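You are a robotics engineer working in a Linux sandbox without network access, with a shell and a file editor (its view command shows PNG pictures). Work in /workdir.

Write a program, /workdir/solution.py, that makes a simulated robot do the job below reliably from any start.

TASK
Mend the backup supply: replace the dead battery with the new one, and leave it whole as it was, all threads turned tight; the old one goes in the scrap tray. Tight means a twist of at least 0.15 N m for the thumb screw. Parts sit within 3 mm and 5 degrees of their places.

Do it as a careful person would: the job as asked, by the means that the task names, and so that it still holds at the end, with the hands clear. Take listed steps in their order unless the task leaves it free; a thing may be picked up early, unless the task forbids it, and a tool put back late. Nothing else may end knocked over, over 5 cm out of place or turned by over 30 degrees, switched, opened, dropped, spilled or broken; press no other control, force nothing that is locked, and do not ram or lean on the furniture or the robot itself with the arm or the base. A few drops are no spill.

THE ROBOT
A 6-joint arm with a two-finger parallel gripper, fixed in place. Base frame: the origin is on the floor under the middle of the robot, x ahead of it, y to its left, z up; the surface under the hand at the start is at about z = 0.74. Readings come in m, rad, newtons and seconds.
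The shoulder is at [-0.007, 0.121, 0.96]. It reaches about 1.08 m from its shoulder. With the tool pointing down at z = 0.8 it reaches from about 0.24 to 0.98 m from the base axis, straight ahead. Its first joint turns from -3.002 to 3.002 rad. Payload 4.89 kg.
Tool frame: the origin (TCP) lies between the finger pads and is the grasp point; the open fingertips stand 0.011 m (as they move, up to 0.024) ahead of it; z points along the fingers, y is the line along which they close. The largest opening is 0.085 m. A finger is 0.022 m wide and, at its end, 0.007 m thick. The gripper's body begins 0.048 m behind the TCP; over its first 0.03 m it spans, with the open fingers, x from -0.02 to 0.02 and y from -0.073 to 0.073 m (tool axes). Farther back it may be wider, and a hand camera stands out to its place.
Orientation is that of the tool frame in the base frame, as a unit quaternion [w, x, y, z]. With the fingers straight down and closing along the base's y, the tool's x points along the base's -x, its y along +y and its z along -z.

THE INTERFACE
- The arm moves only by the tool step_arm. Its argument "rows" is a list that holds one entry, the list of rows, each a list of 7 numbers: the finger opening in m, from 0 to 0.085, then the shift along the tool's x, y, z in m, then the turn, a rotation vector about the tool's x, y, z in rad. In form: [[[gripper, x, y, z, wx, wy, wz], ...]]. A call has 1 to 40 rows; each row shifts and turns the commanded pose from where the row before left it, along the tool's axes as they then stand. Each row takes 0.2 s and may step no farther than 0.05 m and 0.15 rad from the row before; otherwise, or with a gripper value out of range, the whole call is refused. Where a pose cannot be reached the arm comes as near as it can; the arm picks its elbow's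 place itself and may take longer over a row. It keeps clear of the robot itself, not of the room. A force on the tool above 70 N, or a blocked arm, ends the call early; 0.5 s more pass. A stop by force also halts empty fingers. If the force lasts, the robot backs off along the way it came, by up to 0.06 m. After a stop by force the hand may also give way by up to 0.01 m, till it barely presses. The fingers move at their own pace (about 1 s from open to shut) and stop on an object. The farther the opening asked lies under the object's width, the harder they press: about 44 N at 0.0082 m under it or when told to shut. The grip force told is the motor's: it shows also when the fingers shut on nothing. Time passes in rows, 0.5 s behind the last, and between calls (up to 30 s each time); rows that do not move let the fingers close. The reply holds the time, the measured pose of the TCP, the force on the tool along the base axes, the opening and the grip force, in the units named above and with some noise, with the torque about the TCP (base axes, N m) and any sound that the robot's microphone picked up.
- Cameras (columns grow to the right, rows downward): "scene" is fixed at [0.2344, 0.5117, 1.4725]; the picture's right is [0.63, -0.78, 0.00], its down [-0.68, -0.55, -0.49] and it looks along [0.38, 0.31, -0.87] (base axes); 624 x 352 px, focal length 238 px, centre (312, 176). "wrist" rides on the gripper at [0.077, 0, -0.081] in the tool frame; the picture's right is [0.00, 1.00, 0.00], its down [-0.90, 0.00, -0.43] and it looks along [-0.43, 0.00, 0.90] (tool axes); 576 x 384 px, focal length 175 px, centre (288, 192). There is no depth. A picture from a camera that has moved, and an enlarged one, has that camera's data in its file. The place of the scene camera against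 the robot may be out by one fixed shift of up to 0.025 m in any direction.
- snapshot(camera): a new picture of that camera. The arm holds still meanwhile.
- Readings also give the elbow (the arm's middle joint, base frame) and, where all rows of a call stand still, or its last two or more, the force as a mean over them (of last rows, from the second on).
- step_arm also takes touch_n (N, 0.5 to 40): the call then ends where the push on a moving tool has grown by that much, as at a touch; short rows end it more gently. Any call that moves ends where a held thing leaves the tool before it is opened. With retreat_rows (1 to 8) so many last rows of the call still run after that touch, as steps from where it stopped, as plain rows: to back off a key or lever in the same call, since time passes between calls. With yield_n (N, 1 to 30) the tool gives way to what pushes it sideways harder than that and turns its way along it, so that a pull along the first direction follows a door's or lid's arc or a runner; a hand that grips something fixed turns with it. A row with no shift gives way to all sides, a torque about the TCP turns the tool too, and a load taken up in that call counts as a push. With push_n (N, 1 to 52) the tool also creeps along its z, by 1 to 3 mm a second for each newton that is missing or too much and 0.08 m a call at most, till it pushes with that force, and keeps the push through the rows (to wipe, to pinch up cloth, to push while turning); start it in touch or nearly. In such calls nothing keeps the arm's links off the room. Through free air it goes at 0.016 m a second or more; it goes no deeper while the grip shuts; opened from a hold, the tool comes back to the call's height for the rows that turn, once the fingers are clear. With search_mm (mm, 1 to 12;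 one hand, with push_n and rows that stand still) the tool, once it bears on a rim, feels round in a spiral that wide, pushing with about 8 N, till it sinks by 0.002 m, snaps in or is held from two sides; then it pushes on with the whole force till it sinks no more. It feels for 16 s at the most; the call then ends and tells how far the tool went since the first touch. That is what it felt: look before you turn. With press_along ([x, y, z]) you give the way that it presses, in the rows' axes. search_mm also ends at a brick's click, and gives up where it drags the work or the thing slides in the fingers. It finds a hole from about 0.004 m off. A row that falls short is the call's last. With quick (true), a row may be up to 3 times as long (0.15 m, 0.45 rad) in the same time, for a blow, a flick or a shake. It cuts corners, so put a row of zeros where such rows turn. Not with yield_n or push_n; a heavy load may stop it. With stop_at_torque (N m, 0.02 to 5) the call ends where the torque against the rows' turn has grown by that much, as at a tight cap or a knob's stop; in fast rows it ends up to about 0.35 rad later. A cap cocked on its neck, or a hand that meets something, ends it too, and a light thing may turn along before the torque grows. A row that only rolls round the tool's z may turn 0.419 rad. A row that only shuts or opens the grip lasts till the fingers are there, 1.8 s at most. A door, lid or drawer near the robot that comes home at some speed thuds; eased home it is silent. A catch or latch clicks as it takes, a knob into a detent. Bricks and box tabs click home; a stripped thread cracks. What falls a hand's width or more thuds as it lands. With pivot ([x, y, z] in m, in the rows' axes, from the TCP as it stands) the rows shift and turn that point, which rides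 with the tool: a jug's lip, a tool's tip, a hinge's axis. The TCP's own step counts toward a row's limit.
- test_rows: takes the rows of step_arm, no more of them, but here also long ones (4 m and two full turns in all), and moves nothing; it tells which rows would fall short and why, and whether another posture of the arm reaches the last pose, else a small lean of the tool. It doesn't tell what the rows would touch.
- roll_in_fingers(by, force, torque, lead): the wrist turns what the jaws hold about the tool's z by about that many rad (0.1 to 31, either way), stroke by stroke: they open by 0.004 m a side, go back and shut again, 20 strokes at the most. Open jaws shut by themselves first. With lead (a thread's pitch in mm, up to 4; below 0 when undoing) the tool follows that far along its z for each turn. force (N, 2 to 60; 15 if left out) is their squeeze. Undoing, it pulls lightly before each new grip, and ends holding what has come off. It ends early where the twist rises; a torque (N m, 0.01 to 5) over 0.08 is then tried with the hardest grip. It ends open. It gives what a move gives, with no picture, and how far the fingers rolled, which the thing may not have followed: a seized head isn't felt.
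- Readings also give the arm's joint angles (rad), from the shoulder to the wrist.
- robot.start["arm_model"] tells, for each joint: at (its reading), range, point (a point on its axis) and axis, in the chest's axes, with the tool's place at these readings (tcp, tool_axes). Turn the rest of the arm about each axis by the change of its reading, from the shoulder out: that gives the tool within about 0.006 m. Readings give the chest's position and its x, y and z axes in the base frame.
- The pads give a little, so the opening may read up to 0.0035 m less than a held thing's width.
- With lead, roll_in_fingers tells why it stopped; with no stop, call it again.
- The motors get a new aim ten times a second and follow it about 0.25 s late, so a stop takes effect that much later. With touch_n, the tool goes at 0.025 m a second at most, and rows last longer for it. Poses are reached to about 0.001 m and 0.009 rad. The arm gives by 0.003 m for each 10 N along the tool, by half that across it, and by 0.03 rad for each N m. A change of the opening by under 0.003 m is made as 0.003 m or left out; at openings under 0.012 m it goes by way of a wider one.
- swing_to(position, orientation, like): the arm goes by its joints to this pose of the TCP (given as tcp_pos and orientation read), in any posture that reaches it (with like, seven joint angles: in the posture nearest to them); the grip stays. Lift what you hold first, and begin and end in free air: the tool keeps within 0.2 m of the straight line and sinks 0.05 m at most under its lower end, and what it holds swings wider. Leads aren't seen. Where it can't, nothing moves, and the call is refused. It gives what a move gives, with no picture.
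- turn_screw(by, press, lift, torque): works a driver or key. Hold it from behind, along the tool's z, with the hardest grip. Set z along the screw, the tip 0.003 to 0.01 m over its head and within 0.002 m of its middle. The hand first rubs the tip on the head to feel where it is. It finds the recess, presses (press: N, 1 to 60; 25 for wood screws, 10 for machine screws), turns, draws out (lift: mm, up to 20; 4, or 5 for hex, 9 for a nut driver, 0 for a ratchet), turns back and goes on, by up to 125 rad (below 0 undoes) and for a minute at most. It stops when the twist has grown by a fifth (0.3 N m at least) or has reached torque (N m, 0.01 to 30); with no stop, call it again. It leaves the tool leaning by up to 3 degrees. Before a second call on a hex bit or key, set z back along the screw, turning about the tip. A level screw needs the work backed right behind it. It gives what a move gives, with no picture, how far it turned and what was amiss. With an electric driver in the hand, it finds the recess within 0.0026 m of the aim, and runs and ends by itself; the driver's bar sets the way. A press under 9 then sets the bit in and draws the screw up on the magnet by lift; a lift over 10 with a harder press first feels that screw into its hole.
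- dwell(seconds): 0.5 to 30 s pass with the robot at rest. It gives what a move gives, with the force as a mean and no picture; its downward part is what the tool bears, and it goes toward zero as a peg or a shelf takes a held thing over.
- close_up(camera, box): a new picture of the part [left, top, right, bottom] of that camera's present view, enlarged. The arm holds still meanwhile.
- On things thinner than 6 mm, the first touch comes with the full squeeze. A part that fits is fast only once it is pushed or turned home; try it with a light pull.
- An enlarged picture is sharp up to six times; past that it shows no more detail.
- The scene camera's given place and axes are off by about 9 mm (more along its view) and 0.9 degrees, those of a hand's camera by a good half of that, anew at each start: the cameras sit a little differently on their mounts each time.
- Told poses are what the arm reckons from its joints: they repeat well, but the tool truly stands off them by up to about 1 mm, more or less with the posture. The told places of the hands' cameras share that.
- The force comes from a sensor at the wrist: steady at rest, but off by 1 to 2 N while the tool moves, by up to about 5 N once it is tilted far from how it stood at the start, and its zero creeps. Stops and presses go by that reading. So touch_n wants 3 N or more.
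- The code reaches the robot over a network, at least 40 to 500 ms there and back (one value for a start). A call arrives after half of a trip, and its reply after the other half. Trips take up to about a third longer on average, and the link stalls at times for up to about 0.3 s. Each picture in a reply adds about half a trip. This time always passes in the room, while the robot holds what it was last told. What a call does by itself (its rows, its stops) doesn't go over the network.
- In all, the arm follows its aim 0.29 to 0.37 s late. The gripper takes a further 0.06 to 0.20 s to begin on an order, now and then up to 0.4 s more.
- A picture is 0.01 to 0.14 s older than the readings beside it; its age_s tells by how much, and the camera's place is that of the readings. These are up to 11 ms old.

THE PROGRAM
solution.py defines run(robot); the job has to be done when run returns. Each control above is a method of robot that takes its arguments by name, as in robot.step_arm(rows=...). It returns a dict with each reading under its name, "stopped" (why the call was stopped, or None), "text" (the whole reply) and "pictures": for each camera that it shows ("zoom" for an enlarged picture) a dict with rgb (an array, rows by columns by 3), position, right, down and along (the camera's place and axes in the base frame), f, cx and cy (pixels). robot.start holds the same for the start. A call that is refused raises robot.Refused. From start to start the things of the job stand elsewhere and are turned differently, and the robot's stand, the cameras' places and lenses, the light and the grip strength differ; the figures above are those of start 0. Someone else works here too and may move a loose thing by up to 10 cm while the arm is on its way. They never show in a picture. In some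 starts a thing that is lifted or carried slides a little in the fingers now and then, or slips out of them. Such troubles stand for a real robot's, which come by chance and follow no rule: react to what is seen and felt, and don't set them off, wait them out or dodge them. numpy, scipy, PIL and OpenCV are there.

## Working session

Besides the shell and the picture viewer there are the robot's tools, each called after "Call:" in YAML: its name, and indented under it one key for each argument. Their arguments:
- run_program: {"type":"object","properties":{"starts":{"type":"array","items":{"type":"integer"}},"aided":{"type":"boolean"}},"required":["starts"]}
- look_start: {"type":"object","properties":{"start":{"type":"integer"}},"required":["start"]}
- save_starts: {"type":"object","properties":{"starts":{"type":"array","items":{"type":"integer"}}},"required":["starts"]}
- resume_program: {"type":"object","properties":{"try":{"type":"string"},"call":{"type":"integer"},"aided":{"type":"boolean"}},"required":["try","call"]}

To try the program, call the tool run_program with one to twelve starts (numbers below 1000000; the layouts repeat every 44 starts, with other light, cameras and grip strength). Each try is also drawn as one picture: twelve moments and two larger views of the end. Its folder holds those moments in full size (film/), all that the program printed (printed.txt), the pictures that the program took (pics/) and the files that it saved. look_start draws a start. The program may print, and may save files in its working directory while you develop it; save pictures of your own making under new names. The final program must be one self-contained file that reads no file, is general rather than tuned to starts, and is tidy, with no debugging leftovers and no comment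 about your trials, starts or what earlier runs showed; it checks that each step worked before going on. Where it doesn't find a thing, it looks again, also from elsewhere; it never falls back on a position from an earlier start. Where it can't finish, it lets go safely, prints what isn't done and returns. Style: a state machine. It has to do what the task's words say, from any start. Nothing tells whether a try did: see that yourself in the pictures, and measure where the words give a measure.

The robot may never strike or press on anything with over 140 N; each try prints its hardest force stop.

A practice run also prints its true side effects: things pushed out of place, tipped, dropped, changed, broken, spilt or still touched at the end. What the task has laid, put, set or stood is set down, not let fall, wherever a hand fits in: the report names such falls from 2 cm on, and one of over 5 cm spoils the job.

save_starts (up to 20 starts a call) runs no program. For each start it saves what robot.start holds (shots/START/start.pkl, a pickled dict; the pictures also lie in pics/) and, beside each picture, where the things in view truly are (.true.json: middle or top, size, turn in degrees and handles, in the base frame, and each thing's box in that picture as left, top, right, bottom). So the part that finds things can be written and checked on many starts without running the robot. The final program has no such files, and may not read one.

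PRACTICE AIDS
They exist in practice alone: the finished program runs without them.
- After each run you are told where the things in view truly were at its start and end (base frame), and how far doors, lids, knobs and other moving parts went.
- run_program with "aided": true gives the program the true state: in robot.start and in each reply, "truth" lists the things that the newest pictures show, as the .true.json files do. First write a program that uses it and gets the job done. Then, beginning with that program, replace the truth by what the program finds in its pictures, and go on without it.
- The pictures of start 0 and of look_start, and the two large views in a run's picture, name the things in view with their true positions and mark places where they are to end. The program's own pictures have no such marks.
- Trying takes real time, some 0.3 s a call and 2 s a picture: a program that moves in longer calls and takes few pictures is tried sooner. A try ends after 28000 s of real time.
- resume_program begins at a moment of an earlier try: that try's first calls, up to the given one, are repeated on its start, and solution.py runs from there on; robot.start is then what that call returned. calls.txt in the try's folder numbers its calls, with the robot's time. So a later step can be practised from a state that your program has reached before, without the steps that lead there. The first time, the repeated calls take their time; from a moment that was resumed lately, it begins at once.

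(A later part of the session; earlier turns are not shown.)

```bash
cd /workdir && ls && wc -l src/* && cat build.py && cat src/a_geometry.py src/b_shapes.py
```

```text
build.py
dev
mk.sh
mont.py
pics
runs
shots
solution.py
src
start0
  119 src/a_geometry.py
  366 src/b_shapes.py
  295 src/c_vision.py
  180 src/d_arm.py
  236 src/e_scene.py
  275 src/f_handling.py
  190 src/g_job.py
 1661 total
"""build.py [final] [stop=STATE] [from=TRY:STATE] [extra=file]"""
import sys,glob,pickle,base64,re
src=''.join(open(f).read() for f in sorted(glob.glob('/workdir/src/*.py')))
opt=dict(a.split('=') for a in sys.argv[1:] if '=' in a)
if 'final' not in sys.argv:
    if 'from' in opt:
        t,state=opt.pop('from').split(':')
        n=int(re.search(rf'STATE {state} after call (\d+)',open(f'/workdir/runs/{t}/debug.txt').read())[1])
        f=open(f'/workdir/runs/{t}/log.pkl','rb'); L=[pickle.load(f) for _ in range(n+2)]
        start=L[0][2]; start['pictures']={'wrist':dict(start['pictures']['wrist'],rgb=None)}
        opt['resume']=base64.b64encode(pickle.dumps((start,L[n+1][2]['state'],n))).decode(); opt['state']=state
        print('resume',t,'call',n)
    extra=open(opt.pop('extra')).read() if 'extra' in opt else ''
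    src+=f'\nOPT = {opt!r}\n'+open('/workdir/dev/debug.py').read()+extra
open('/workdir/solution.py','w').write(src)
compile(src,'solution.py','exec'); print(src.count('\n'),'lines')
"""Change the battery of the backup supply.

The job is a state machine (class Job). Parts are found by fitting their edges and
colours to pictures of the wrist camera, which is first calibrated on the closed unit.
Lengths are in mm, angles in rad, and a pose is a 4 x 4 matrix. The bench frame lies on
the job board where the middle of the unit is first found: x along the unit away from the
screw, y towards the leaflet, z up.
"""
import enum
import functools
import itertools
from collections import namedtuple

import cv2
import numpy as np
from scipy.spatial.transform import Rotation

DEG = np.pi / 180
X, Y, Z = np.eye(3)


# ---------------------------------------------------------------- geometry

def frame(rotation=None, position=(0, 0, 0)):
    pose = np.eye(4)
    if rotation is not None:
        pose[:3, :3] = rotation
    pose[:3, 3] = position
    return pose


def shift(x=0.0, y=0.0, z=0.0):
    return frame(None, (x, y, z))


def turn(vector):
    return frame(Rotation.from_rotvec(vector).as_matrix())


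def turn_about(point, vector):
    return shift(*point) @ turn(vector) @ shift(*-np.asarray(point))


def inverse(pose):
    return frame(pose[:3, :3].T, -pose[:3, :3].T @ pose[:3, 3])


def moved(pose, points):
    return np.asarray(points, float) @ pose[:3, :3].T + pose[:3, 3]


def length(vectors):
    return np.linalg.norm(vectors, axis=-1)


def unit(vectors):
    return vectors / (length(vectors)[..., None] + 1e-9)


def turn_between(first, second):
    """The rotation vector, in the outer frame, that turns one pose into the other."""
    return Rotation.from_matrix(second[:3, :3] @ first[:3, :3].T).as_rotvec()


def apart(first, second):
    """Distance and angle between two poses."""
    return length(first[:3, 3] - second[:3, 3]), length(turn_between(first, second))


def heading(pose):
    return np.arctan2(pose[1, 0], pose[0, 0])


def slant(vectors):
    """Angle of unit vectors from straight up."""
    return np.arccos(np.clip(vectors[..., 2], -1, 1))


def pointing_down(yaw, position=(0, 0, 0)):
    return frame(turn(Z * yaw)[:3, :3] * [1, -1, -1], position)


def aligning(source, target):
    """The shortest turn that takes one unit vector to another."""
    axis = np.cross(source, target)
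    if length(axis) < 1e-6:
        axis = np.cross(source, Y if abs(source[1]) < 0.9 else X)
    return unit(axis) * np.arccos(np.clip(source @ target, -1, 1))


def ramp(values, low, high):
    return np.clip((values - low) / (high - low), 0, 1)


def directions(count):
    """Unit vectors spread evenly over the sphere."""
    heights = 1 - (2 * np.arange(count) + 1) / count
    angles = np.arange(count) * np.pi * (3 - 5 ** 0.5)
    radii = np.sqrt(1 - heights ** 2)
    return np.c_[radii * np.cos(angles), radii * np.sin(angles), heights]


def disc(centre, radius, step):
    """The points of a square grid that lie in a disc."""
    line = np.arange(-int(radius / step), int(radius / step) + 1) * step
    points = np.stack(np.meshgrid(line, line), -1).reshape(-1, 2)
    return points[length(points) <= radius] + np.asarray(centre)[:2]


def nudged(poses, values, axes=np.eye(3)):
    """Poses shifted, and turned about their own origins, by six values along the axes."""
    values = np.asarray(values, float)
    result = np.array(np.broadcast_to(poses, (*values.shape[:-1], 4, 4)))
    turns = Rotation.from_rotvec(values[..., 3:] @ axes.T).as_matrix()
    result[..., :3, :3] = turns @ result[..., :3, :3]
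    result[..., :3, 3] += values[..., :3] @ axes.T
    return result


# ---------------------------------------------------------------- shapes

COLOURS = ("orange", "red", "green", "blue", "light", "grey", "dark")
VIEWPOINTS = directions(200)
TEMPLATE_EDGES, TEMPLATE_SPOTS = 60, 20


class Solid:
    """A convex upright prism; the outline runs anticlockwise."""

    def __init__(self, outline, bottom, top, colour=None, rounding=0.0):
        outline = np.array(outline, float)
        self.colour, self.rounding = colour, rounding
        sides = np.roll(outline, -1, 0) - outline
        self.sides = unit(np.c_[sides[:, 1], -sides[:, 0], np.zeros(len(sides))])
        self.normals = np.vstack([self.sides, -Z, Z])
        self.offsets = np.r_[(self.sides[:, :2] * outline).sum(1), -bottom, top]
        self.corners = np.array([[*xy, z] for z in (bottom, top) for xy in outline])

    def edges(self):
        """Each edge as: ends, the two faces' normals, rounding, whether it is a crease."""
        count = len(self.sides)
        sharp = self.rounding < 0.8
        low, high = self.corners[:count], self.corners[count:]
        for i, side in enumerate(self.sides):
            j = (i + 1) % count
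            yield low[i], low[j], side, -Z, self.rounding, sharp
            yield high[i], high[j], side, Z, self.rounding, sharp
            yield low[j], high[j], side, self.sides[j], self.rounding, sharp and count == 4

    def faces(self):
        """Top, bottom and four sides, each as four corners and its normal."""
        count = len(self.sides)
        for i in range(0, count, count // 4):
            j = (i + 1) % count
            yield self.corners[[i, j, j + count, i + count]], self.sides[i]
        yield self.corners[:count:count // 4], -Z
        yield self.corners[count::count // 4], Z


def box(x, y, z, colour=None, rounding=0.0):
    """A box; x and y are ranges, or whole widths about zero."""
    (x0, x1), (y0, y1) = ((-v / 2, v / 2) if np.isscalar(v) else sorted(v) for v in (x, y))
    return Solid([(x0, y0), (x1, y0), (x1, y1), (x0, y1)], *z, colour, rounding)


def cylinder(centre, radius, z, colour=None):
    angles = np.arange(20) * 18 * DEG
    return Solid(np.c_[np.cos(angles), np.sin(angles)] * radius + centre, *z, colour)


class Print:
    """A rectangle printed on a face; the coordinate that is no range names the face."""

    def __init__(self, x, y, z, outward, colour=None):
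        spans = [(v,) if np.isscalar(v) else v for v in (x, y, z)]
        self.corners = np.array(list(itertools.product(*spans)), float)[[0, 1, 3, 2]]
        self.outward, self.colour = outward, colour

    def edges(self):
        for start, end in zip(self.corners, np.roll(self.corners, -1, 0)):
            yield start, end, self.outward, self.outward, 0.0, True

    def faces(self):
        yield self.corners, self.outward

    def covers(self, point):
        return np.all((point > self.corners.min(0) - 1) & (point < self.corners.max(0) + 1))


class Bodies:
    """Solids at their poses, for tests of distance and sight."""

    def __init__(self, placed):
        normals = [solid.normals @ pose[:3, :3].T for solid, pose in placed]
        self.normals = np.vstack(normals)
        self.offsets = np.concatenate([solid.offsets + turned @ pose[:3, 3]
                                       for (solid, pose), turned in zip(placed, normals)])
        sizes = [len(turned) for turned in normals]
        self.skins = np.repeat([0.15 + 0.45 * solid.rounding for solid, _ in placed], sizes)
        self.starts = np.cumsum([0, *sizes[:-1]])
        self.corners = [moved(pose, solid.corners) for solid, pose in placed]
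        self._reliefs = {}

    def distances(self, points):
        """How far each point lies outside each solid; below zero inside."""
        return np.maximum.reduceat(points @ self.normals.T - self.offsets, self.starts, -1)

    def first_hits(self, eye, points):
        """The share of the way from the eye to each point at which a solid is met."""
        rates = ((points - eye) @ self.normals.T).astype(np.float32)
        rates[np.abs(rates) < 1e-6] = 1e-6
        crossings = (self.offsets - self.skins - self.normals @ eye).astype(np.float32) / rates
        enters = np.maximum.reduceat(np.where(rates < 0, crossings, 0), self.starts, 1)
        leaves = np.minimum.reduceat(np.where(rates > 0, crossings, np.inf), self.starts, 1)
        return np.where((enters > 0) & (enters < leaves), enters, 1e6).min(1)

    def heights(self, places, margin=0):
        """The highest surface within a margin of each x, y."""
        if margin not in self._reliefs:
            relief = np.full((1200, 1200), TABLE_Z, np.float32)
            for corners in sorted(self.corners, key=lambda c: c[:, 2].max()):
                hull = cv2.convexHull(np.round(corners[:, :2] + 600).astype(np.int32))
                cv2.fillConvexPoly(relief, hull, float(corners[:, 2].max()))
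            self._reliefs[margin] = cv2.dilate(relief, np.ones((2 * margin + 1,) * 2, np.uint8))
        cells = np.clip(places[..., :2] + 600.5, 0, 1199).astype(np.int32)
        return self._reliefs[margin][cells[..., 1], cells[..., 0]]

    def headroom(self, poses, points, margin):
        """For each pose, how far the points that ride on it stay above all within a margin."""
        poses = poses.astype(np.float32)
        points = points.astype(np.float32) @ poses[:, :3, :3].mT + poses[:, None, :3, 3]
        return (points[..., 2] - self.heights(points, margin)).min(1)


class Shape:
    """A rigid thing made of solids and prints, sampled along its edges and on its faces.

    Faint solids take up room and hide things, but their edges are not looked for.
    """

    def __init__(self, solids, prints=(), spacing=3.0, faint=()):
        self.solids = [*solids, *faint]
        self.bodies = Bodies(self.at(np.eye(4)))
        self.corners = np.vstack(self.bodies.corners)
        self.radius = length(self.corners).max()
        self._sample_edges([*self.solids, *prints], spacing, faint)
        self._sample_faces(prints)

    def at(self, pose):
        return [(solid, pose) for solid in self.solids]

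    def _buried(self, points, owner):
        others = [solid is not owner for solid in self.solids]
        return (self.bodies.distances(points)[..., others] < 0).any(-1)

    def _sample_edges(self, pieces, spacing, faint):
        rows, wire = [], [self.corners]
        for piece in pieces:
            for start, end, first, second, rounding, crease in piece.edges():
                count = max(1, round(length(end - start) / spacing))
                points = start + np.outer((np.arange(count) + 0.5) / count, end - start)
                if isinstance(piece, Solid):
                    wire.append(points)
                    one, other, both = (self._buried(points + 0.2 * step, piece) for step
                                        in (first - second, second - first, first + second))
                    points = points[~(one & other) & (both | ~(one | other))]
                rows += [(point - rounding * (first + second), unit(end - start),
                          first, second, rounding, crease)
                         for point in points if piece not in faint]
        (self.points, self.tangents, self.first, self.second, self.rounding,
         self.crease) = map(np.array, zip(*rows))
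        self.wire = np.vstack(wire)

    def _sample_faces(self, prints):
        spots, normals, colours = [], [], []
        for piece in (p for p in (*self.solids, *prints) if p.colour):
            printed = isinstance(piece, Print)
            for corners, normal in piece.faces():
                middle = corners.mean(0)
                for point in middle + (corners - middle) * (0.7 if printed else 0.6):
                    if printed or not (self._buried(point + 0.2 * normal, piece)
                                       or any(p.covers(point) for p in prints)):
                        spots.append(point)
                        normals.append(normal)
                        colours.append(COLOURS.index(piece.colour))
        self.spots, self.spot_normals = np.reshape(spots, (-1, 3)), np.reshape(normals, (-1, 3))
        self.spot_colours = np.array(colours, int)

    def outline_from(self, eye):
        """Places and directions of the edge samples that show from an eye in the own frame."""
        rays = eye - self.points
        first, second = (rays * self.first).sum(1) > 0, (rays * self.second).sum(1) > 0
        index = np.flatnonzero(np.where(self.crease, first | second, first ^ second))
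        outward = unit(np.cross(self.tangents[index], rays[index]))
        outward *= np.sign((outward * (self.first + self.second)[index]).sum(1))[:, None]
        points = self.points[index] + self.rounding[index, None] * outward
        shown = self.bodies.first_hits(eye, points) >= 1
        return points[shown], self.tangents[index[shown]]

    def spots_from(self, eye):
        """Places and colours of the face samples that show from an eye in the own frame."""
        facing = (unit(eye - self.spots) * self.spot_normals).sum(1) > 0.25
        shown = facing & (self.bodies.first_hits(eye, self.spots) >= 1)
        return self.spots[shown], self.spot_colours[shown]

    def templates(self):
        """Equally many edge and face samples for each of the viewpoints."""
        def thinned(arrays, count):
            index = (np.arange(count) * 0.618034 % 1 * len(arrays[0])).astype(int)
            return [array[index] for array in arrays]

        rows = [thinned(self.outline_from(eye), TEMPLATE_EDGES)
                + thinned(self.spots_from(eye), TEMPLATE_SPOTS)
                for eye in VIEWPOINTS * (150 + 1.5 * self.radius)]
        return [np.array(column, np.float32) for column in zip(*rows)]


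# ---------------------------------------------------------------- the things of the job

TABLE_Z = -12.0
BOARD_ABOVE_FLOOR = 752.0

# Where the pads can take a part: closing direction, point between them, width.
Pinch = namedtuple("Pinch", "axis point width")


class Grip(namedtuple("Grip", "pinch pose opening cost")):
    """One way to hold a part: the tool's pose in its frame, and the opening to come with."""

    @property
    def is_square(self):
        """Whether the pads lie flat on the part."""
        return abs(self.pose[:3, 1] @ self.pinch.axis) > np.cos(1.5 * DEG)


class Part:
    """A loose thing. The first pinch is the one it is fitted by, the first rest is upright.

    home is its pose in the frame of the unit, rests are the own directions that point up when
    it lies still, and folds tells how often it repeats in a turn about its own z.
    """

    def __init__(self, name, shape, home, pinches, rests, folds=1):
        self.name, self.shape, self.home = name, shape, home
        self.pinches, self.rests, self.folds = pinches, unit(np.array(rests, float)), folds

    def twins(self, pose):
        """The poses in which the part looks the same."""
        return [pose @ turn(Z * 2 * np.pi * i / self.folds) for i in range(self.folds)]

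    def foot(self, pose):
        """The height of the part's lowest point."""
        return moved(pose, self.shape.corners)[:, 2].min()

    def resting(self, up, yaw):
        """The pose at rest on the bench frame's origin with one of its directions up."""
        turned = turn(Z * yaw) @ turn(aligning(up, Z))
        return shift(z=-self.foot(turned)) @ turned

    def off(self, pose, target):
        """Distance and angle from the nearest twin of a target."""
        return min((apart(pose, twin) for twin in self.twins(target)), key=lambda d: d[1])

    def levelled(self, pose):
        """The pose made exactly level, if it is nearly one of rest."""
        up = self.rests[(self.rests @ pose[2, :3]).argmax()]
        tilt = aligning(pose[:3, :3] @ up, Z)
        return turn_about(pose[:3, 3], tilt) @ pose if length(tilt) < 2 * DEG else pose

    def fits_by(self, grip):
        """Whether a grip is good for pushing the part home."""
        return (grip.pinch is self.pinches[0] and grip.is_square
                and slant(-grip.pose[:3, 2]) < 31 * DEG)

    def grips(self):
        """All the grips in which nothing but the pads touches the part."""
        grips = []
        for (rank, pinch), side, pitch, aside, depth in itertools.product(
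                enumerate(self.pinches), (-1, 1), range(0, 360, 10), (0, -6, 6), (6, 2, 12)):
            y, z = side * pinch.axis, X if pinch.axis[2] else -Z
            pose = (frame(np.c_[np.cross(y, z), y, z], pinch.point) @ turn(Y * pitch * DEG)
                    @ shift(aside, 0, depth - fingertip(pinch.width)))
            points = moved(pose, hand(round(pinch.width) + 4).wire)
            if self.shape.bodies.distances(points).min() > 1:
                cost = (0.2 * rank + 0.03 * side + 0.05 * (pitch > 0)
                        + abs(aside) / 25 + abs(depth - 6) / 20)
                grips += [Grip(pinch, pose, round(pinch.width) + 18, cost),
                          Grip(pinch, pose, round(pinch.width) + 8, cost + 0.5)]
        return grips


def battery(name, label):
    shape = Shape(
        [box(97.2, 43.2, (-26, 26), "grey", 0.5),
         *(box((-38.6, -37.4), (9.6 * s, 14.4 * s), (26, 32.5)) for s in (1, -1))],
        [Print((-21, 13), (-11, 11), 26.1, Z, label),
         Print((-42.5, -33.5), (7, 17), 26.1, Z, "blue"),
         Print((-42.5, -33.5), (-17, -7), 26.1, Z, "red"),
         Print((-42, 42), -21.7, (3, 22), -Y)])
    pinches = [Pinch(Y, (-3, 0, 14.5), 43), Pinch(Y, (0, 0, 0), 43), Pinch(Z, (0, 0, 0), 52)]
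    return Part(name, shape, shift(28, 0, 31), pinches, [Z, -Z, X, -X, Y, -Y])


DEAD, NEW = battery("dead battery", "red"), battery("new battery", "green")
LINK = Part(
    "terminal link",
    Shape([box(46.2, 38.2, (-7.75, 7.75), "orange", 1.4),
           box((-16, -8), 24, (-15.75, -7.75), "orange")],
          [Print((11, 16.8), (11.9, 14.3), 7.85, Z, "dark"),
           Print((11, 16.8), (-11.2, -10), 7.85, Z),
           Print((13.3, 14.5), (-13.5, -7.7), 7.85, Z)], 2),
    shift(-24, 0, 64.75),
    [Pinch(Y, (0, 0, 1), 38), Pinch(X, (0, 0, 0), 46), Pinch(Z, (8, 0, 0), 15.5)],
    [(-0.258, 0, 1), -Z, X, -X, Y, -Y])
CLAMP = Part(
    "battery clamp",
    Shape([box(64.2, 16.2, (-0.5, 3.7), "light"), box(36.2, 16.2, (3.6, 14.4), "light", 1.8),
           *(box((28 * s, 32.1 * s), 16.2, (-21, -0.4)) for s in (1, -1))], spacing=2),
    shift(52, 0, 58) @ turn(Z * -90 * DEG),
    [Pinch(Y, (0, 0, 8.5), 16), Pinch(X, (0, 0, -4), 64)],
    [Z, -Z, X, -X, Y, -Y], folds=2)
COVER = Part(
    "cover",
    Shape([box(180.4, 96.4, (-25, 25), "light"), box((-23, 47), 15.3, (22, 39.3), rounding=2)],
          spacing=4),
    shift(0, 0, 57), [Pinch(Y, (0, 0, 33.5), 16)], [Z])
SCREW = Part(
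    "thumb screw",
    Shape([cylinder((0, 0), 12.1, (-5.5, 6), "dark"), cylinder((0, 0), 2.5, (-20, -5.5))],
          spacing=2),
    shift(-70, 0, 94.5), [Pinch(Y, (0, 0, 0.5), 24)], [(1, 0, 0.66), Z, -Z, X], folds=120)
TRAY = Part(
    "scrap tray",
    Shape([box(150, 110, (-15, -11), "red", 1.5)],
          [Print((-75.4, 75.4), (-55.4, 55.4), 13.9, Z)], 5,
          [*(box(150, (52 * s, 55 * s), (-13, 15), "red", 1.5) for s in (1, -1)),
           *(box((72 * s, 75 * s), 108, (-13, 15), "red", 1.5) for s in (1, -1))]),
    shift(-245, 80, 15), [], [Z], folds=2)
BASE = Part(
    "backup supply",
    Shape([box(180, 96, (0, 32), "dark"), box((-43, -29.5), 29, (35, 57))],
          [Print((-83.7, -27), (-40.3, 40.3), 36.1, Z, "green"),
           Print((-22.7, 79.6), (-23.6, 23.6), 36.1, Z)], 5,
          [box(173, 89, (31, 36)), cylinder((-70, 0), 5.5, (35, 78)),
           *(box((41.5, 62.5), (25.5 * s, 34 * s), (35, 44), "grey") for s in (1, -1)),
           box((-80, -55), (-36, -25), (35, 50)), box((-81, -50), (14, 37), (35, 60)),
           box((-72, -57), (11, 38), (35, 66))]),
    np.eye(4), [], [Z])

UNIT_HALF = np.array([90, 48])
TRAY_FLOOR, TRAY_INSIDE = -11, np.array([72, 52])
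TIGHT_SCREW = shift(z=-4.5) @ SCREW.home
SCREW_IN_COVER = inverse(COVER.home) @ shift(z=1) @ TIGHT_SCREW
BOARD = box(680, (-150, 170), (TABLE_Z, 0), "grey")
CLOSED_UNIT = [box(180, 96, (0, 32), "dark"), box(180.4, 96.4, (32, 82), "light"),
               cylinder((-70, 0), 12.1, (84.5, 96), "dark")]
STATION = Shape([BOARD, *CLOSED_UNIT[:2], box((-320, -170), (25, 135), (0, 30), "red")],
                [Print((-77, -63), (-7, 7), 96, Z, "dark")], spacing=12)
GAUGE = Shape([BOARD, *CLOSED_UNIT], spacing=6)
LEAFLET = [box(480, (182 + 0.45 * z, 420), (z + TABLE_Z, z + 50)) for z in range(0, 300, 60)]
FIXTURES = [(solid, np.eye(4)) for solid in (box(1400, 1400, (-60, TABLE_Z)), BOARD, *LEAFLET)]


def fingertip(gap):
    """How far the fingertips stand ahead of the tool's origin."""
    return np.sqrt(57.15 ** 2 - (gap / 2 - 5.5) ** 2) - 32.75


@functools.cache
def hand(gap, with_camera=True):
    """The gripper in the tool frame, at an opening in whole mm."""
    tip, inner = fingertip(gap), gap / 2
    solids = [box(40, 130 + 0.2 * gap, (-80, -46)), box((-58, 38), 90, (-160, -64))]
    for s in (1, -1):
        solids += [box(22, (s * inner, s * (inner + 7.5)), (tip - 38, tip)),
                   box(16, (s * (inner + 7), s * (inner + 15)), (tip - 38, tip - 11)),
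                   box(38, (s * inner, s * (inner + 31)), (tip - 62, tip - 36)),
                   box(38, (s * 6, s * (inner + 44 - 0.15 * gap)), (-50, tip - 56))]
    if with_camera:
        solids.append(box((38, 104), 40, (-115, -66)))
    return Shape(solids, spacing=8)
```

```bash
cd /workdir && cat src/c_vision.py src/d_arm.py
```

```text
# ---------------------------------------------------------------- vision

BINS = 8

# How far a pose may be off: along x, y and z, and about them.
FREE = np.array([20, 20, 20, 20 * DEG, 20 * DEG, 20 * DEG])
FLAT = np.array([20, 20, 0.2, 0.05 * DEG, 0.05 * DEG, 20 * DEG])
RESTING = np.array([10, 10, 3, 1 * DEG, 1 * DEG, 10 * DEG])
LEANING = np.array([10, 10, 5, 6 * DEG, 6 * DEG, 10 * DEG])
PINCHED = np.array([8, 0.7, 5, 1 * DEG, 3 * DEG, 0.6 * DEG])

# samples counts the points on edges that the quality rests on.
Match = namedtuple("Match", "quality pose samples")


class View:
    """One picture with its camera."""

    def __init__(self, picture):
        self.rgb = cv2.GaussianBlur(np.asarray(picture["rgb"], np.float32), (0, 0), 1.0)
        self.size = np.array(self.rgb.shape[1::-1])
        self.focal, self.centre = picture["f"], (picture["cx"] - 0.5, picture["cy"] - 0.5)
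        axes = np.c_[picture["right"], picture["down"], picture["along"]]
        self.told = frame(Rotation.from_matrix(axes).as_matrix(),
                          np.asarray(picture["position"]) * 1000)
        self.slopes = [cv2.Sobel(self.rgb, cv2.CV_32F, *way, scale=1 / 8)
                       for way in ((1, 0), (0, 1))]
        self.grain = 0.5 + 1.5 * np.median(length(self.slopes[0][::3, ::3]))
        self.matrix = self.eye = self.screens = None
        self._maps = {}

    def projection(self, bench, lens):
        """The 3 x 4 matrix from the bench frame to pixels; lens corrects the told camera."""
        camera = inverse(bench) @ self.told @ shift(*lens[:3]) @ turn(lens[3:6])
        focal = self.focal * (1 + lens[6])
        inner = [[focal, 0, self.centre[0]], [0, focal, self.centre[1]], [0, 0, 1]]
        return inner @ inverse(camera)[:3]

    def place(self, bench, lens):
        self.matrix = self.projection(bench, lens)
        self.eye = -np.linalg.solve(self.matrix[:, :3], self.matrix[:, 3])

    def millimetre(self, point):
        """How many pixels a millimetre measures at a point."""
        return self.focal / max(self.matrix[2] @ [*point, 1], 50)

    def shows(self, points, matrix=None):
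        """Which points lie in the picture with nothing known before them."""
        matrix = self.matrix if matrix is None else matrix
        pixels = projected(matrix, points)
        inside = np.all((pixels > 2) & (pixels < self.size - 3), -1)
        ahead = points @ matrix[2, :3] + matrix[2, 3] > 10
        short = 1 - 2.5 / length(points - self.eye)
        return inside & ahead & (self.screens.first_hits(self.eye, points) > short)

    def depths(self):
        """The depth of the known things at every fourth pixel."""
        columns, rows = np.meshgrid(*(np.arange(1.5, n + 2, 4) for n in self.size))
        pixels = np.stack([columns, rows, np.ones_like(rows)], -1).reshape(-1, 3)
        rays = pixels @ np.linalg.inv(self.matrix[:, :3]).T
        return self.screens.first_hits(self.eye, self.eye + rays).reshape(rows.shape)

    def colours(self):
        """For each of COLOURS, how well each pixel agrees with it."""
        hue, saturation, value = cv2.split(cv2.cvtColor(self.rgb / 255, cv2.COLOR_RGB2HSV))
        saturation = saturation * value / (value + 0.03)
        vivid, tinted = ramp(saturation, 0.25, 0.45), ramp(saturation, 0.12, 0.25)
        plain = ramp(saturation, 0.5, 0.35)
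        relative = value / np.clip(np.median(value), 0.25, 0.42)

        def near(middle, width):
            return ramp(np.abs((hue - middle + 180) % 360 - 180), width + 7, width)

        return np.array([vivid * near(24, 11), vivid * near(358, 11),
                         tinted * near(135, 30), vivid * near(225, 20),
                         plain * ramp(relative, 0.7, 1.1), plain * ramp(relative, 2.2, 1.6),
                         ramp(relative, 1.2, 0.6)], np.float32)

    def maps(self, slack):
        """Edge strength by direction, spread over slack pixels, and then the colours."""
        slack = int(np.clip(round(slack), 1, 16))
        if slack not in self._maps:
            across, down = self.slopes
            cosine, sine = (across ** 2 - down ** 2).sum(-1), 2 * (across * down).sum(-1)
            power = np.hypot(cosine, sine) + 1e-6
            strength = np.maximum(np.sqrt(power) - 1.5 * self.grain, 0)
            strength /= strength + 4
            kernel = cv2.getStructuringElement(cv2.MORPH_ELLIPSE, (2 * slack - 1,) * 2)
            layers = []
            for angle in np.arange(BINS) * 2 * np.pi / BINS:
                agreement = -(cosine * np.cos(angle) + sine * np.sin(angle)) / power
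                layer = (strength * ramp(agreement, 0.6, 0.9)).astype(np.float32)
                layers.append(cv2.GaussianBlur(cv2.dilate(layer, kernel), (0, 0), 0.6 * slack))
            self._maps[slack] = np.concatenate([layers, self.colours]).astype(np.float16)
        return self._maps[slack]

    def edges_near(self, pixels, normals, reach):
        """Offset and strength of the likeliest edge along each normal."""
        steps = np.arange(-int(reach) - 2, int(reach) + 3)
        lines = pixels[:, None] + steps[:, None] * normals[:, None]
        tangents = normals[:, None, ::-1] * [-1, 1]
        across, down = (sum(cv2.remap(slope, (lines + k * tangents).astype(np.float32), None,
                                      cv2.INTER_LINEAR) for k in (-2, 0, 2)) / 3
                        for slope in self.slopes)
        nx, ny = normals.T[:, :, None, None]
        slopes = length(nx * across + ny * down)
        askew = length(ny * across - nx * down)[:, 1:-1]
        before, here, after = slopes[:, :-2], slopes[:, 1:-1], slopes[:, 2:]
        bend = np.minimum(before - 2 * here + after, -1e-6)
        offsets = steps[1:-1] + np.clip(0.5 * (before - after) / bend, -0.5, 0.5)
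        excess = np.maximum(here - self.grain, 0)
        peaks = (here >= before) & (here > after) & (askew < 0.5 * here)
        strengths = np.where(peaks, excess / (excess + 3), 0)
        best = (strengths * np.exp(-(offsets / reach) ** 2)).argmax(1)
        rows = np.arange(len(best))
        return offsets[rows, best], strengths[rows, best]


def projected(matrix, points):
    scaled = points @ matrix[:, :3].T + matrix[:, 3]
    return scaled[..., :2] / np.maximum(scaled[..., 2:], 1)


def outline(shape, pose, view, matrix):
    """The shape's edge samples that show: own places and directions, pixels, normals."""
    points, tangents = shape.outline_from(moved(inverse(pose), view.eye))
    shown = view.shows(moved(pose, points), matrix)
    points, tangents = points[shown], tangents[shown]
    pixels = projected(matrix @ pose, points)
    along = unit(projected(matrix @ pose, points + 0.1 * tangents) - pixels)
    return points, tangents, pixels, along[:, ::-1] * [-1, 1]


def adjust(shape, views, model, spreads, reaches):
    """The values at which the shape's edges lie best on those in the pictures.

    model(values) gives the shape's pose and each view's projection; spreads tell how far
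    each value is expected to be from zero, reaches how many mm each round looks for edges.
    """
    values = np.zeros(len(spreads))
    for reach in reaches:
        pose, matrices = model(values * spreads)
        varied = [model((values + step) * spreads) for step in np.eye(len(values)) * 1e-4]
        blocks = []
        for i, (view, matrix) in enumerate(zip(views, matrices)):
            points, _, pixels, normals = outline(shape, pose, view, matrix)
            if len(points):
                span = np.clip(reach * view.millimetre(pose[:3, 3]), 2.5, 45)
                rates = [((projected(m[i] @ p, points) - pixels) * normals).sum(1) * 1e4
                         for p, m in varied]
                blocks.append(np.c_[(*view.edges_near(pixels, normals, span),
                                     np.full(len(points), span / 3), *rates)])
        if not blocks:
            break
        table = np.vstack(blocks)
        (offsets, strengths, scales), rates = table[:, :3].T, table[:, 3:]
        change = np.zeros(len(values))
        for softness in (9, 3, 1, 1, 1):
            weights = 0.3 * strengths / (softness * scales ** 2 + (offsets - rates @ change) ** 2)
            change = np.linalg.solve(rates.T @ (rates * weights[:, None]) + np.eye(len(values)),
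                                     rates.T @ (weights * offsets) - values)
        values = values + change
    return values * spreads


def fitted(shape, pose, views, spreads=FREE, axes=np.eye(3), reach=3.0):
    """The match of a shape near a pose."""
    matrices = [view.matrix for view in views]
    values = adjust(shape, views, lambda v: (nudged(pose, v, axes), matrices), spreads,
                    np.geomspace(reach, 0.7, 5))
    pose = nudged(pose, values, axes)
    qualities = [quality(shape, pose, view) for view in views]
    samples = sum(len(outline(shape, pose, view, view.matrix)[0]) for view in views)
    return Match((np.mean(qualities) + min(qualities)) / 2, pose, samples)


def quality(shape, pose, view):
    """From 0 to 1: how much of the shape's edges and colours a picture shows at a pose."""
    points, tangents, pixels, normals = outline(shape, pose, view, view.matrix)
    spots, colours = shape.spots_from(moved(inverse(pose), view.eye))
    shown = view.shows(moved(pose, spots))
    if not len(points) or not shown.any():
        return 0.0
    slack = max(1.2, 0.45 * view.millimetre(pose[:3, 3]))
    offsets, strengths = view.edges_near(pixels, normals, 2 * slack)
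    hits = ramp(strengths, 0, 0.45) * ramp(np.abs(offsets), 1.6 * slack, 0.6 * slack)
    ways = np.abs(tangents).argmax(1)
    edges = np.average(hits, weights=np.bincount(ways)[ways] ** -0.4)
    columns, rows = np.round(projected(view.matrix @ pose, spots[shown])).astype(int).T
    colours = colours[shown]
    colour = np.average(view.colours[colours, rows, columns],
                        weights=np.bincount(colours)[colours] ** -0.5)
    enough = ramp(len(points) / len(shape.points), 0.02, 0.15)
    return float(edges * (0.3 + 0.7 * colour) * enough)


def rough_scores(shape, poses, view, slack, share=1.0):
    """A quick score for each of many poses that forgives slack mm; share thins the samples."""
    edge_count, spot_count = int(TEMPLATE_EDGES * share), int(TEMPLATE_SPOTS * share)
    points, tangents, spots, colours = shape.templates
    samples = np.concatenate([points[:, :edge_count], spots[:, :spot_count]], 1)
    weights = np.repeat([0.6 / edge_count, 0.4 / spot_count], [edge_count, spot_count])
    maps = view.maps(slack * view.millimetre(np.median(poses[:, :3, 3], 0)))
    scores = []
    for batch in np.array_split(poses.astype(np.float32), len(poses) // 2000 + 1):
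        eyes = np.einsum("nij,ni->nj", batch[:, :3, :3], view.eye - batch[:, :3, 3])
        aspect = (eyes @ VIEWPOINTS.T).argmax(1)
        matrices = (view.matrix.astype(np.float32) @ batch).transpose(0, 2, 1)
        scaled = samples[aspect] @ matrices[:, :3] + matrices[:, None, 3]
        depths = np.maximum(scaled[..., 2], 1)
        u, v = scaled[..., 0] / depths, scaled[..., 1] / depths
        steps = tangents[aspect, :edge_count] @ matrices[:, :3]
        angles = np.arctan2(steps[..., 1] - v[:, :edge_count] * steps[..., 2],
                            steps[..., 0] - u[:, :edge_count] * steps[..., 2])
        layers = np.c_[np.round(angles * (BINS / np.pi)).astype(np.int32) % BINS,
                       colours[aspect, :spot_count].astype(np.int32)]
        columns = np.clip(u + 0.5, 0, view.size[0] - 1).astype(np.int32)
        rows = np.clip(v + 0.5, 0, view.size[1] - 1).astype(np.int32)
        shown = ((np.abs(columns - u) < 1) & (np.abs(rows - v) < 1)
                 & (depths * 0.97 < view.depths[rows // 4, columns // 4]))
        scores.append(np.where(shown, maps[layers, rows, columns], np.float32(0.25)) @ weights)
    return np.concatenate(scores)


def leaders(shape, poses, scores, count, distance):
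    """Indices of the best poses that differ by more than a distance at the shape's rim."""
    order = np.argsort(-scores)[:60 * count]
    marks = np.c_[poses[order, :3, 3], poses[order, :3, :3].reshape(-1, 9) * shape.radius / 2]
    chosen = []
    while len(order) and len(chosen) < count:
        chosen.append(order[0])
        distinct = length(marks - marks[0]) > distance
        order, marks = order[distinct], marks[distinct]
    return np.array(chosen, int)


def best_matches(shape, batches, views, step, spreads=FREE, axes=np.eye(3), count=10):
    """Sift batches of poses that lie step mm apart, and fit the best of them."""
    def score(poses, slack):
        return sum(rough_scores(shape, poses, view, slack) for view in views)

    kept = []
    for poses in batches:
        first = rough_scores(shape, poses, views[-1], 0.7 * step, 0.3)
        kept.append(poses[np.argsort(-first)[:40 + len(poses) // 40]])
    poses = np.concatenate(kept)
    poses = poses[leaders(shape, poses, score(poses, 0.7 * step), 16 * count, 1.5 * step)]
    random = np.random.default_rng(0)
    for size, keep in ((0.7, 12), (0.6, 8), (0.5, 4), (0.35, 2), (0.25, 1)):
        widths = np.minimum(np.repeat([1, 1.5 / shape.radius], 3) * size * step, spreads)
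        changes = random.normal(size=(len(poses), 50, 6)) * widths
        changes[:, 0] = 0
        tried = nudged(np.repeat(poses, 50, 0), changes.reshape(-1, 6), axes)
        scores = score(tried, (0.5 if size > 0.4 else 0.25) * step).reshape(-1, 50)
        poses = tried[np.arange(len(poses)) * 50 + scores.argmax(1)]
        poses = poses[leaders(shape, poses, scores.max(1), keep * count, step)]
    matches = [fitted(shape, pose, views, spreads, axes, max(2, step / 2)) for pose in poses]
    return sorted(matches, key=lambda match: -match.quality)


def match_near(shape, pose, views, spreads, axes=np.eye(3)):
    """The best match close to a pose, or a little way off where that is clearly better."""
    close = fitted(shape, pose, views, spreads, axes)
    widths = np.minimum(2 * spreads, np.repeat([6, 8 * DEG], 3))
    changes = np.random.default_rng(0).normal(size=(3000, 6)) * widths
    wider = best_matches(shape, [nudged(pose, changes, axes)], views, 3, spreads, axes, 4)[0]
    return wider if wider.quality > close.quality + 0.03 else close


def lying_poses(part, up, places, step, ground):
    """Batches of poses of a part let down on the ground with one of its directions up."""
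    wire = part.shape.wire[::len(part.shape.wire) // 60 + 1]
    span = 2 * np.pi / (part.folds if abs(up[2]) > 0.999 else 1)
    count = int(np.ceil(span * part.shape.radius / (1.3 * step)))
    for angle in np.arange(count) * span / count:
        turned = turn(Z * angle) @ turn(aligning(up, Z))
        points = moved(turned, wire).astype(np.float32)
        points[:, 2] += part.foot(turned) - points[:, 2].min()
        poses = np.repeat([turned], len(places), 0)
        poses[:, :2, 3] = places
        under = ground.heights(places[:, None].astype(np.float32) + 0.85 * points[:, :2])
        poses[:, 2, 3] = (under - points[:, 2]).max(1)
        yield poses


def find_station(view, places, angles):
    """The best match of the board with unit and tray, over places and headings."""
    level = nudged(np.eye(4), np.c_[places, np.zeros((len(places), 4))])
    batches = (level @ turn(Z * angle) for angle in angles)
    spreads = np.array([30, 30, 10, 0.7 * DEG, 0.7 * DEG, 10 * DEG])
    return best_matches(STATION, batches, [view], 20, spreads)[0]


# ---------------------------------------------------------------- the arm

WIDE_OPEN = 85
CLEARANCE = 15
FREE_HEIGHT = 100
PLAY = np.repeat([1.0, 0.6 * DEG], 3)


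class Setback(Exception):
    """A step did not work; the state that it belongs to can be tried again."""


class Stuck(Setback):
    """A part does not come along with the fingers."""


class Missing(Setback):
    """A part is nowhere to be seen."""


class Reach:
    """Which tool poses the arm can take in the posture that it starts in."""

    def __init__(self, start, bench):
        model = start["arm_model"]
        points = 1000 * (np.array([*model["point"], model["tcp"]]) + start["chest position"])
        shoulder, elbow, wrist, tcp = points[[0, 3, 4, 7]]
        across, inward, down = np.array(model["axis"])[[1, 5, 6]]
        self.shoulder = moved(inverse(bench), shoulder)
        self.aside = (tcp - shoulder) @ across
        self.behind, self.hand = (wrist - tcp) @ inward, (tcp - wrist) @ down
        self.span = length(np.cross([elbow - shoulder, wrist - elbow], across)).sum()
        self.roll_limit = model["range"][6][1]

    def posture(self, tools):
        """The wrist's two joints as seen from the shoulder, and the last joint's angle."""
        x, z = tools[..., :3, 0], tools[..., :3, 2]
        outer = tools[..., :3, 3] - self.hand * z - self.shoulder
        pan = (np.arctan2(outer[..., 1], outer[..., 0])
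               - np.arcsin(np.clip(self.aside / length(outer[..., :2]), -1, 1)))
        across = np.stack([-np.sin(pan), np.cos(pan), 0 * pan], -1)
        inward = unit(np.cross(across, z))
        roll = np.arctan2((np.cross(inward, x) * z).sum(-1), (inward * x).sum(-1))
        return outer + self.behind * inward - self.aside * across, outer, roll

    def spare(self, tools, rise):
        """How many mm the arm is from being stretched, with the tools raised by so much."""
        return self.span - 8 - length(self.posture(tools)[0] + Z * rise)

    def allows(self, tools, rise):
        inner, outer, roll = self.posture(tools)
        lowest = np.minimum(inner[..., 2], outer[..., 2]) + self.shoulder[2]
        return ((self.spare(tools, rise) > 0) & (np.abs(roll) < self.roll_limit - 0.15)
                & (lowest > 125))

    def leaned(self, tools, pivot, rise, most):
        """Tool poses leant about a pivot by as few degrees as bring them into reach."""
        axis = unit(np.cross(pivot - self.shoulder, Z))
        step = turn_about(pivot, axis * 2 * DEG)
        for _ in range(most // 2):
            far = self.spare(tools, rise) <= 0
            if not far.any():
                break
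            tools = np.where(far[..., None, None], step @ tools, tools)
        return tools


class Arm:
    """The robot's moves in the bench frame, and what it holds."""

    def __init__(self, robot):
        self.robot, self.reading = robot, robot.start
        self.opening = WIDE_OPEN
        self.load = self.in_hand = None
        self.bench = shift(z=BOARD_ABOVE_FLOOR)
        self.reach, self.aim = Reach(robot.start, self.bench), self.pose

    def set_bench(self, bench):
        self.aim = inverse(bench) @ self.bench @ self.aim
        self.bench, self.reach = bench, Reach(self.robot.start, bench)

    @property
    def pose(self):
        rotation = Rotation.from_quat(np.roll(self.reading["orientation"], -1)).as_matrix()
        return inverse(self.bench) @ frame(rotation, np.array(self.reading["tcp_pos"]) * 1000)

    @property
    def gap(self):
        return float(np.clip(self.reading["finger_gap"] * 1000, 0, WIDE_OPEN))

    def ask(self, control, **arguments):
        try:
            return getattr(self.robot, control)(**arguments)
        except self.robot.Refused as refusal:
            raise Setback(f"{control} was refused: {refusal}") from refusal

    def act(self, control, **arguments):
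        """Make a move; tells why it was stopped, if it was.

        Rows count from the commanded pose, which is never told. aim follows it, and is
        drawn to the measured pose: gently within the arm's play, else at once.
        """
        self.reading = self.ask(control, **arguments)
        error = np.r_[(self.pose - self.aim)[:3, 3], turn_between(self.aim, self.pose)]
        self.aim = nudged(self.aim, error - 0.7 * error * (np.abs(error) < PLAY))
        return self.reading["stopped"] or ""

    def follow(self, path, step=40.0, touch=None):
        """Go straight from pose to pose in rows of step mm; tells what stopped it."""
        aims = [self.aim]
        for pose in path:
            here = aims[-1]
            change = np.r_[(pose - here)[:3, 3], turn_between(here, pose)]
            count = int(max(length(change[:3]) / step, length(change[3:]) / 0.145)) + 1
            aims += [nudged(here, change * (i + 1) / count) for i in range(count)]
        aims.append(aims[-1])
        steps = [inverse(before) @ after for before, after in itertools.pairwise(aims)]
        rows = [np.r_[self.opening / 1000, s[:3, 3] / 1000, turn_between(np.eye(4), s)].tolist()
                for s in steps]
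        guard = {"touch_n": touch} if touch else {}
        for first in range(0, len(rows), 40):
            self.aim = aims[min(first + 40, len(rows))]
            stopped = self.act("step_arm", rows=[rows[first:first + 40]], **guard)
            if stopped:
                return stopped
        return ""

    def rise(self, height, step=40.0, touch=None):
        """Go straight up, or down by a height below zero."""
        return self.follow([shift(z=height) @ self.aim], step, touch)

    def settle(self, target):
        """Take out what is left of the way to a pose in free air."""
        for _ in range(3):
            distance, angle = apart(self.pose, target)
            if distance < 1 and angle < 0.6 * DEG:
                break
            stopped = self.follow([target], 10)
            if stopped:
                return stopped
        return ""

    def set_opening(self, opening):
        self.opening = opening
        self.act("step_arm", rows=[[[opening / 1000, 0, 0, 0, 0, 0, 0]] * 3])

    def route(self, target, ground):
        """Poses that lead to a target, high enough for hand and load to clear the ground."""
        start = self.aim
        tilt = aligning(start[:3, 2], target[:3, 2])
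        roll = heading(inverse(turn(tilt) @ start) @ target)
        wrist_roll = self.reach.posture(target)[2] - self.reach.posture(start)[2]
        roll += 2 * np.pi * round((wrist_roll - roll) / (2 * np.pi))
        legs = int(max(apart(start, target)[0] / (24 if self.load else 39),
                       np.hypot(roll, length(tilt)) / 0.14)) + 1
        shares = np.linspace(0, 1, 4 * legs + 1)
        path = np.array([turn(tilt * share) @ start @ turn(Z * roll * share) for share in shares])
        path[:, :3, 3] = np.linspace(start[:3, 3], target[:3, 3], len(path)) * [1, 1, 0]
        points = [hand(round(gap)).wire for gap in (self.gap, self.gap if self.load
                                                    else self.opening)]
        if self.load:
            points.append(moved(self.in_hand, self.load.shape.wire))
        height = CLEARANCE - ground.headroom(path, np.vstack(points), 8).min()
        if not self.load:
            height = max(height, FREE_HEIGHT)
        path[:, 2, 3] = np.maximum(np.linspace(start[2, 3], target[2, 3], len(path)), height)
        return [path[0], *path[::4], path[-1], target]

    def travel(self, target, ground):
        """Go to a pose over everything that stands on the way."""
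        distance, angle = apart(self.pose, target)
        stopped = ""
        if distance > 8 or angle > 8 * DEG:
            stopped = self.follow(self.route(target, ground), 25 if self.load else 40)
        if not stopped and apart(self.pose, target)[0] < 15:
            stopped = self.settle(target)
        if stopped or apart(self.pose, target)[0] > 3:
            raise Setback(f"the hand did not get where it should: {stopped or 'out of reach'}")
```

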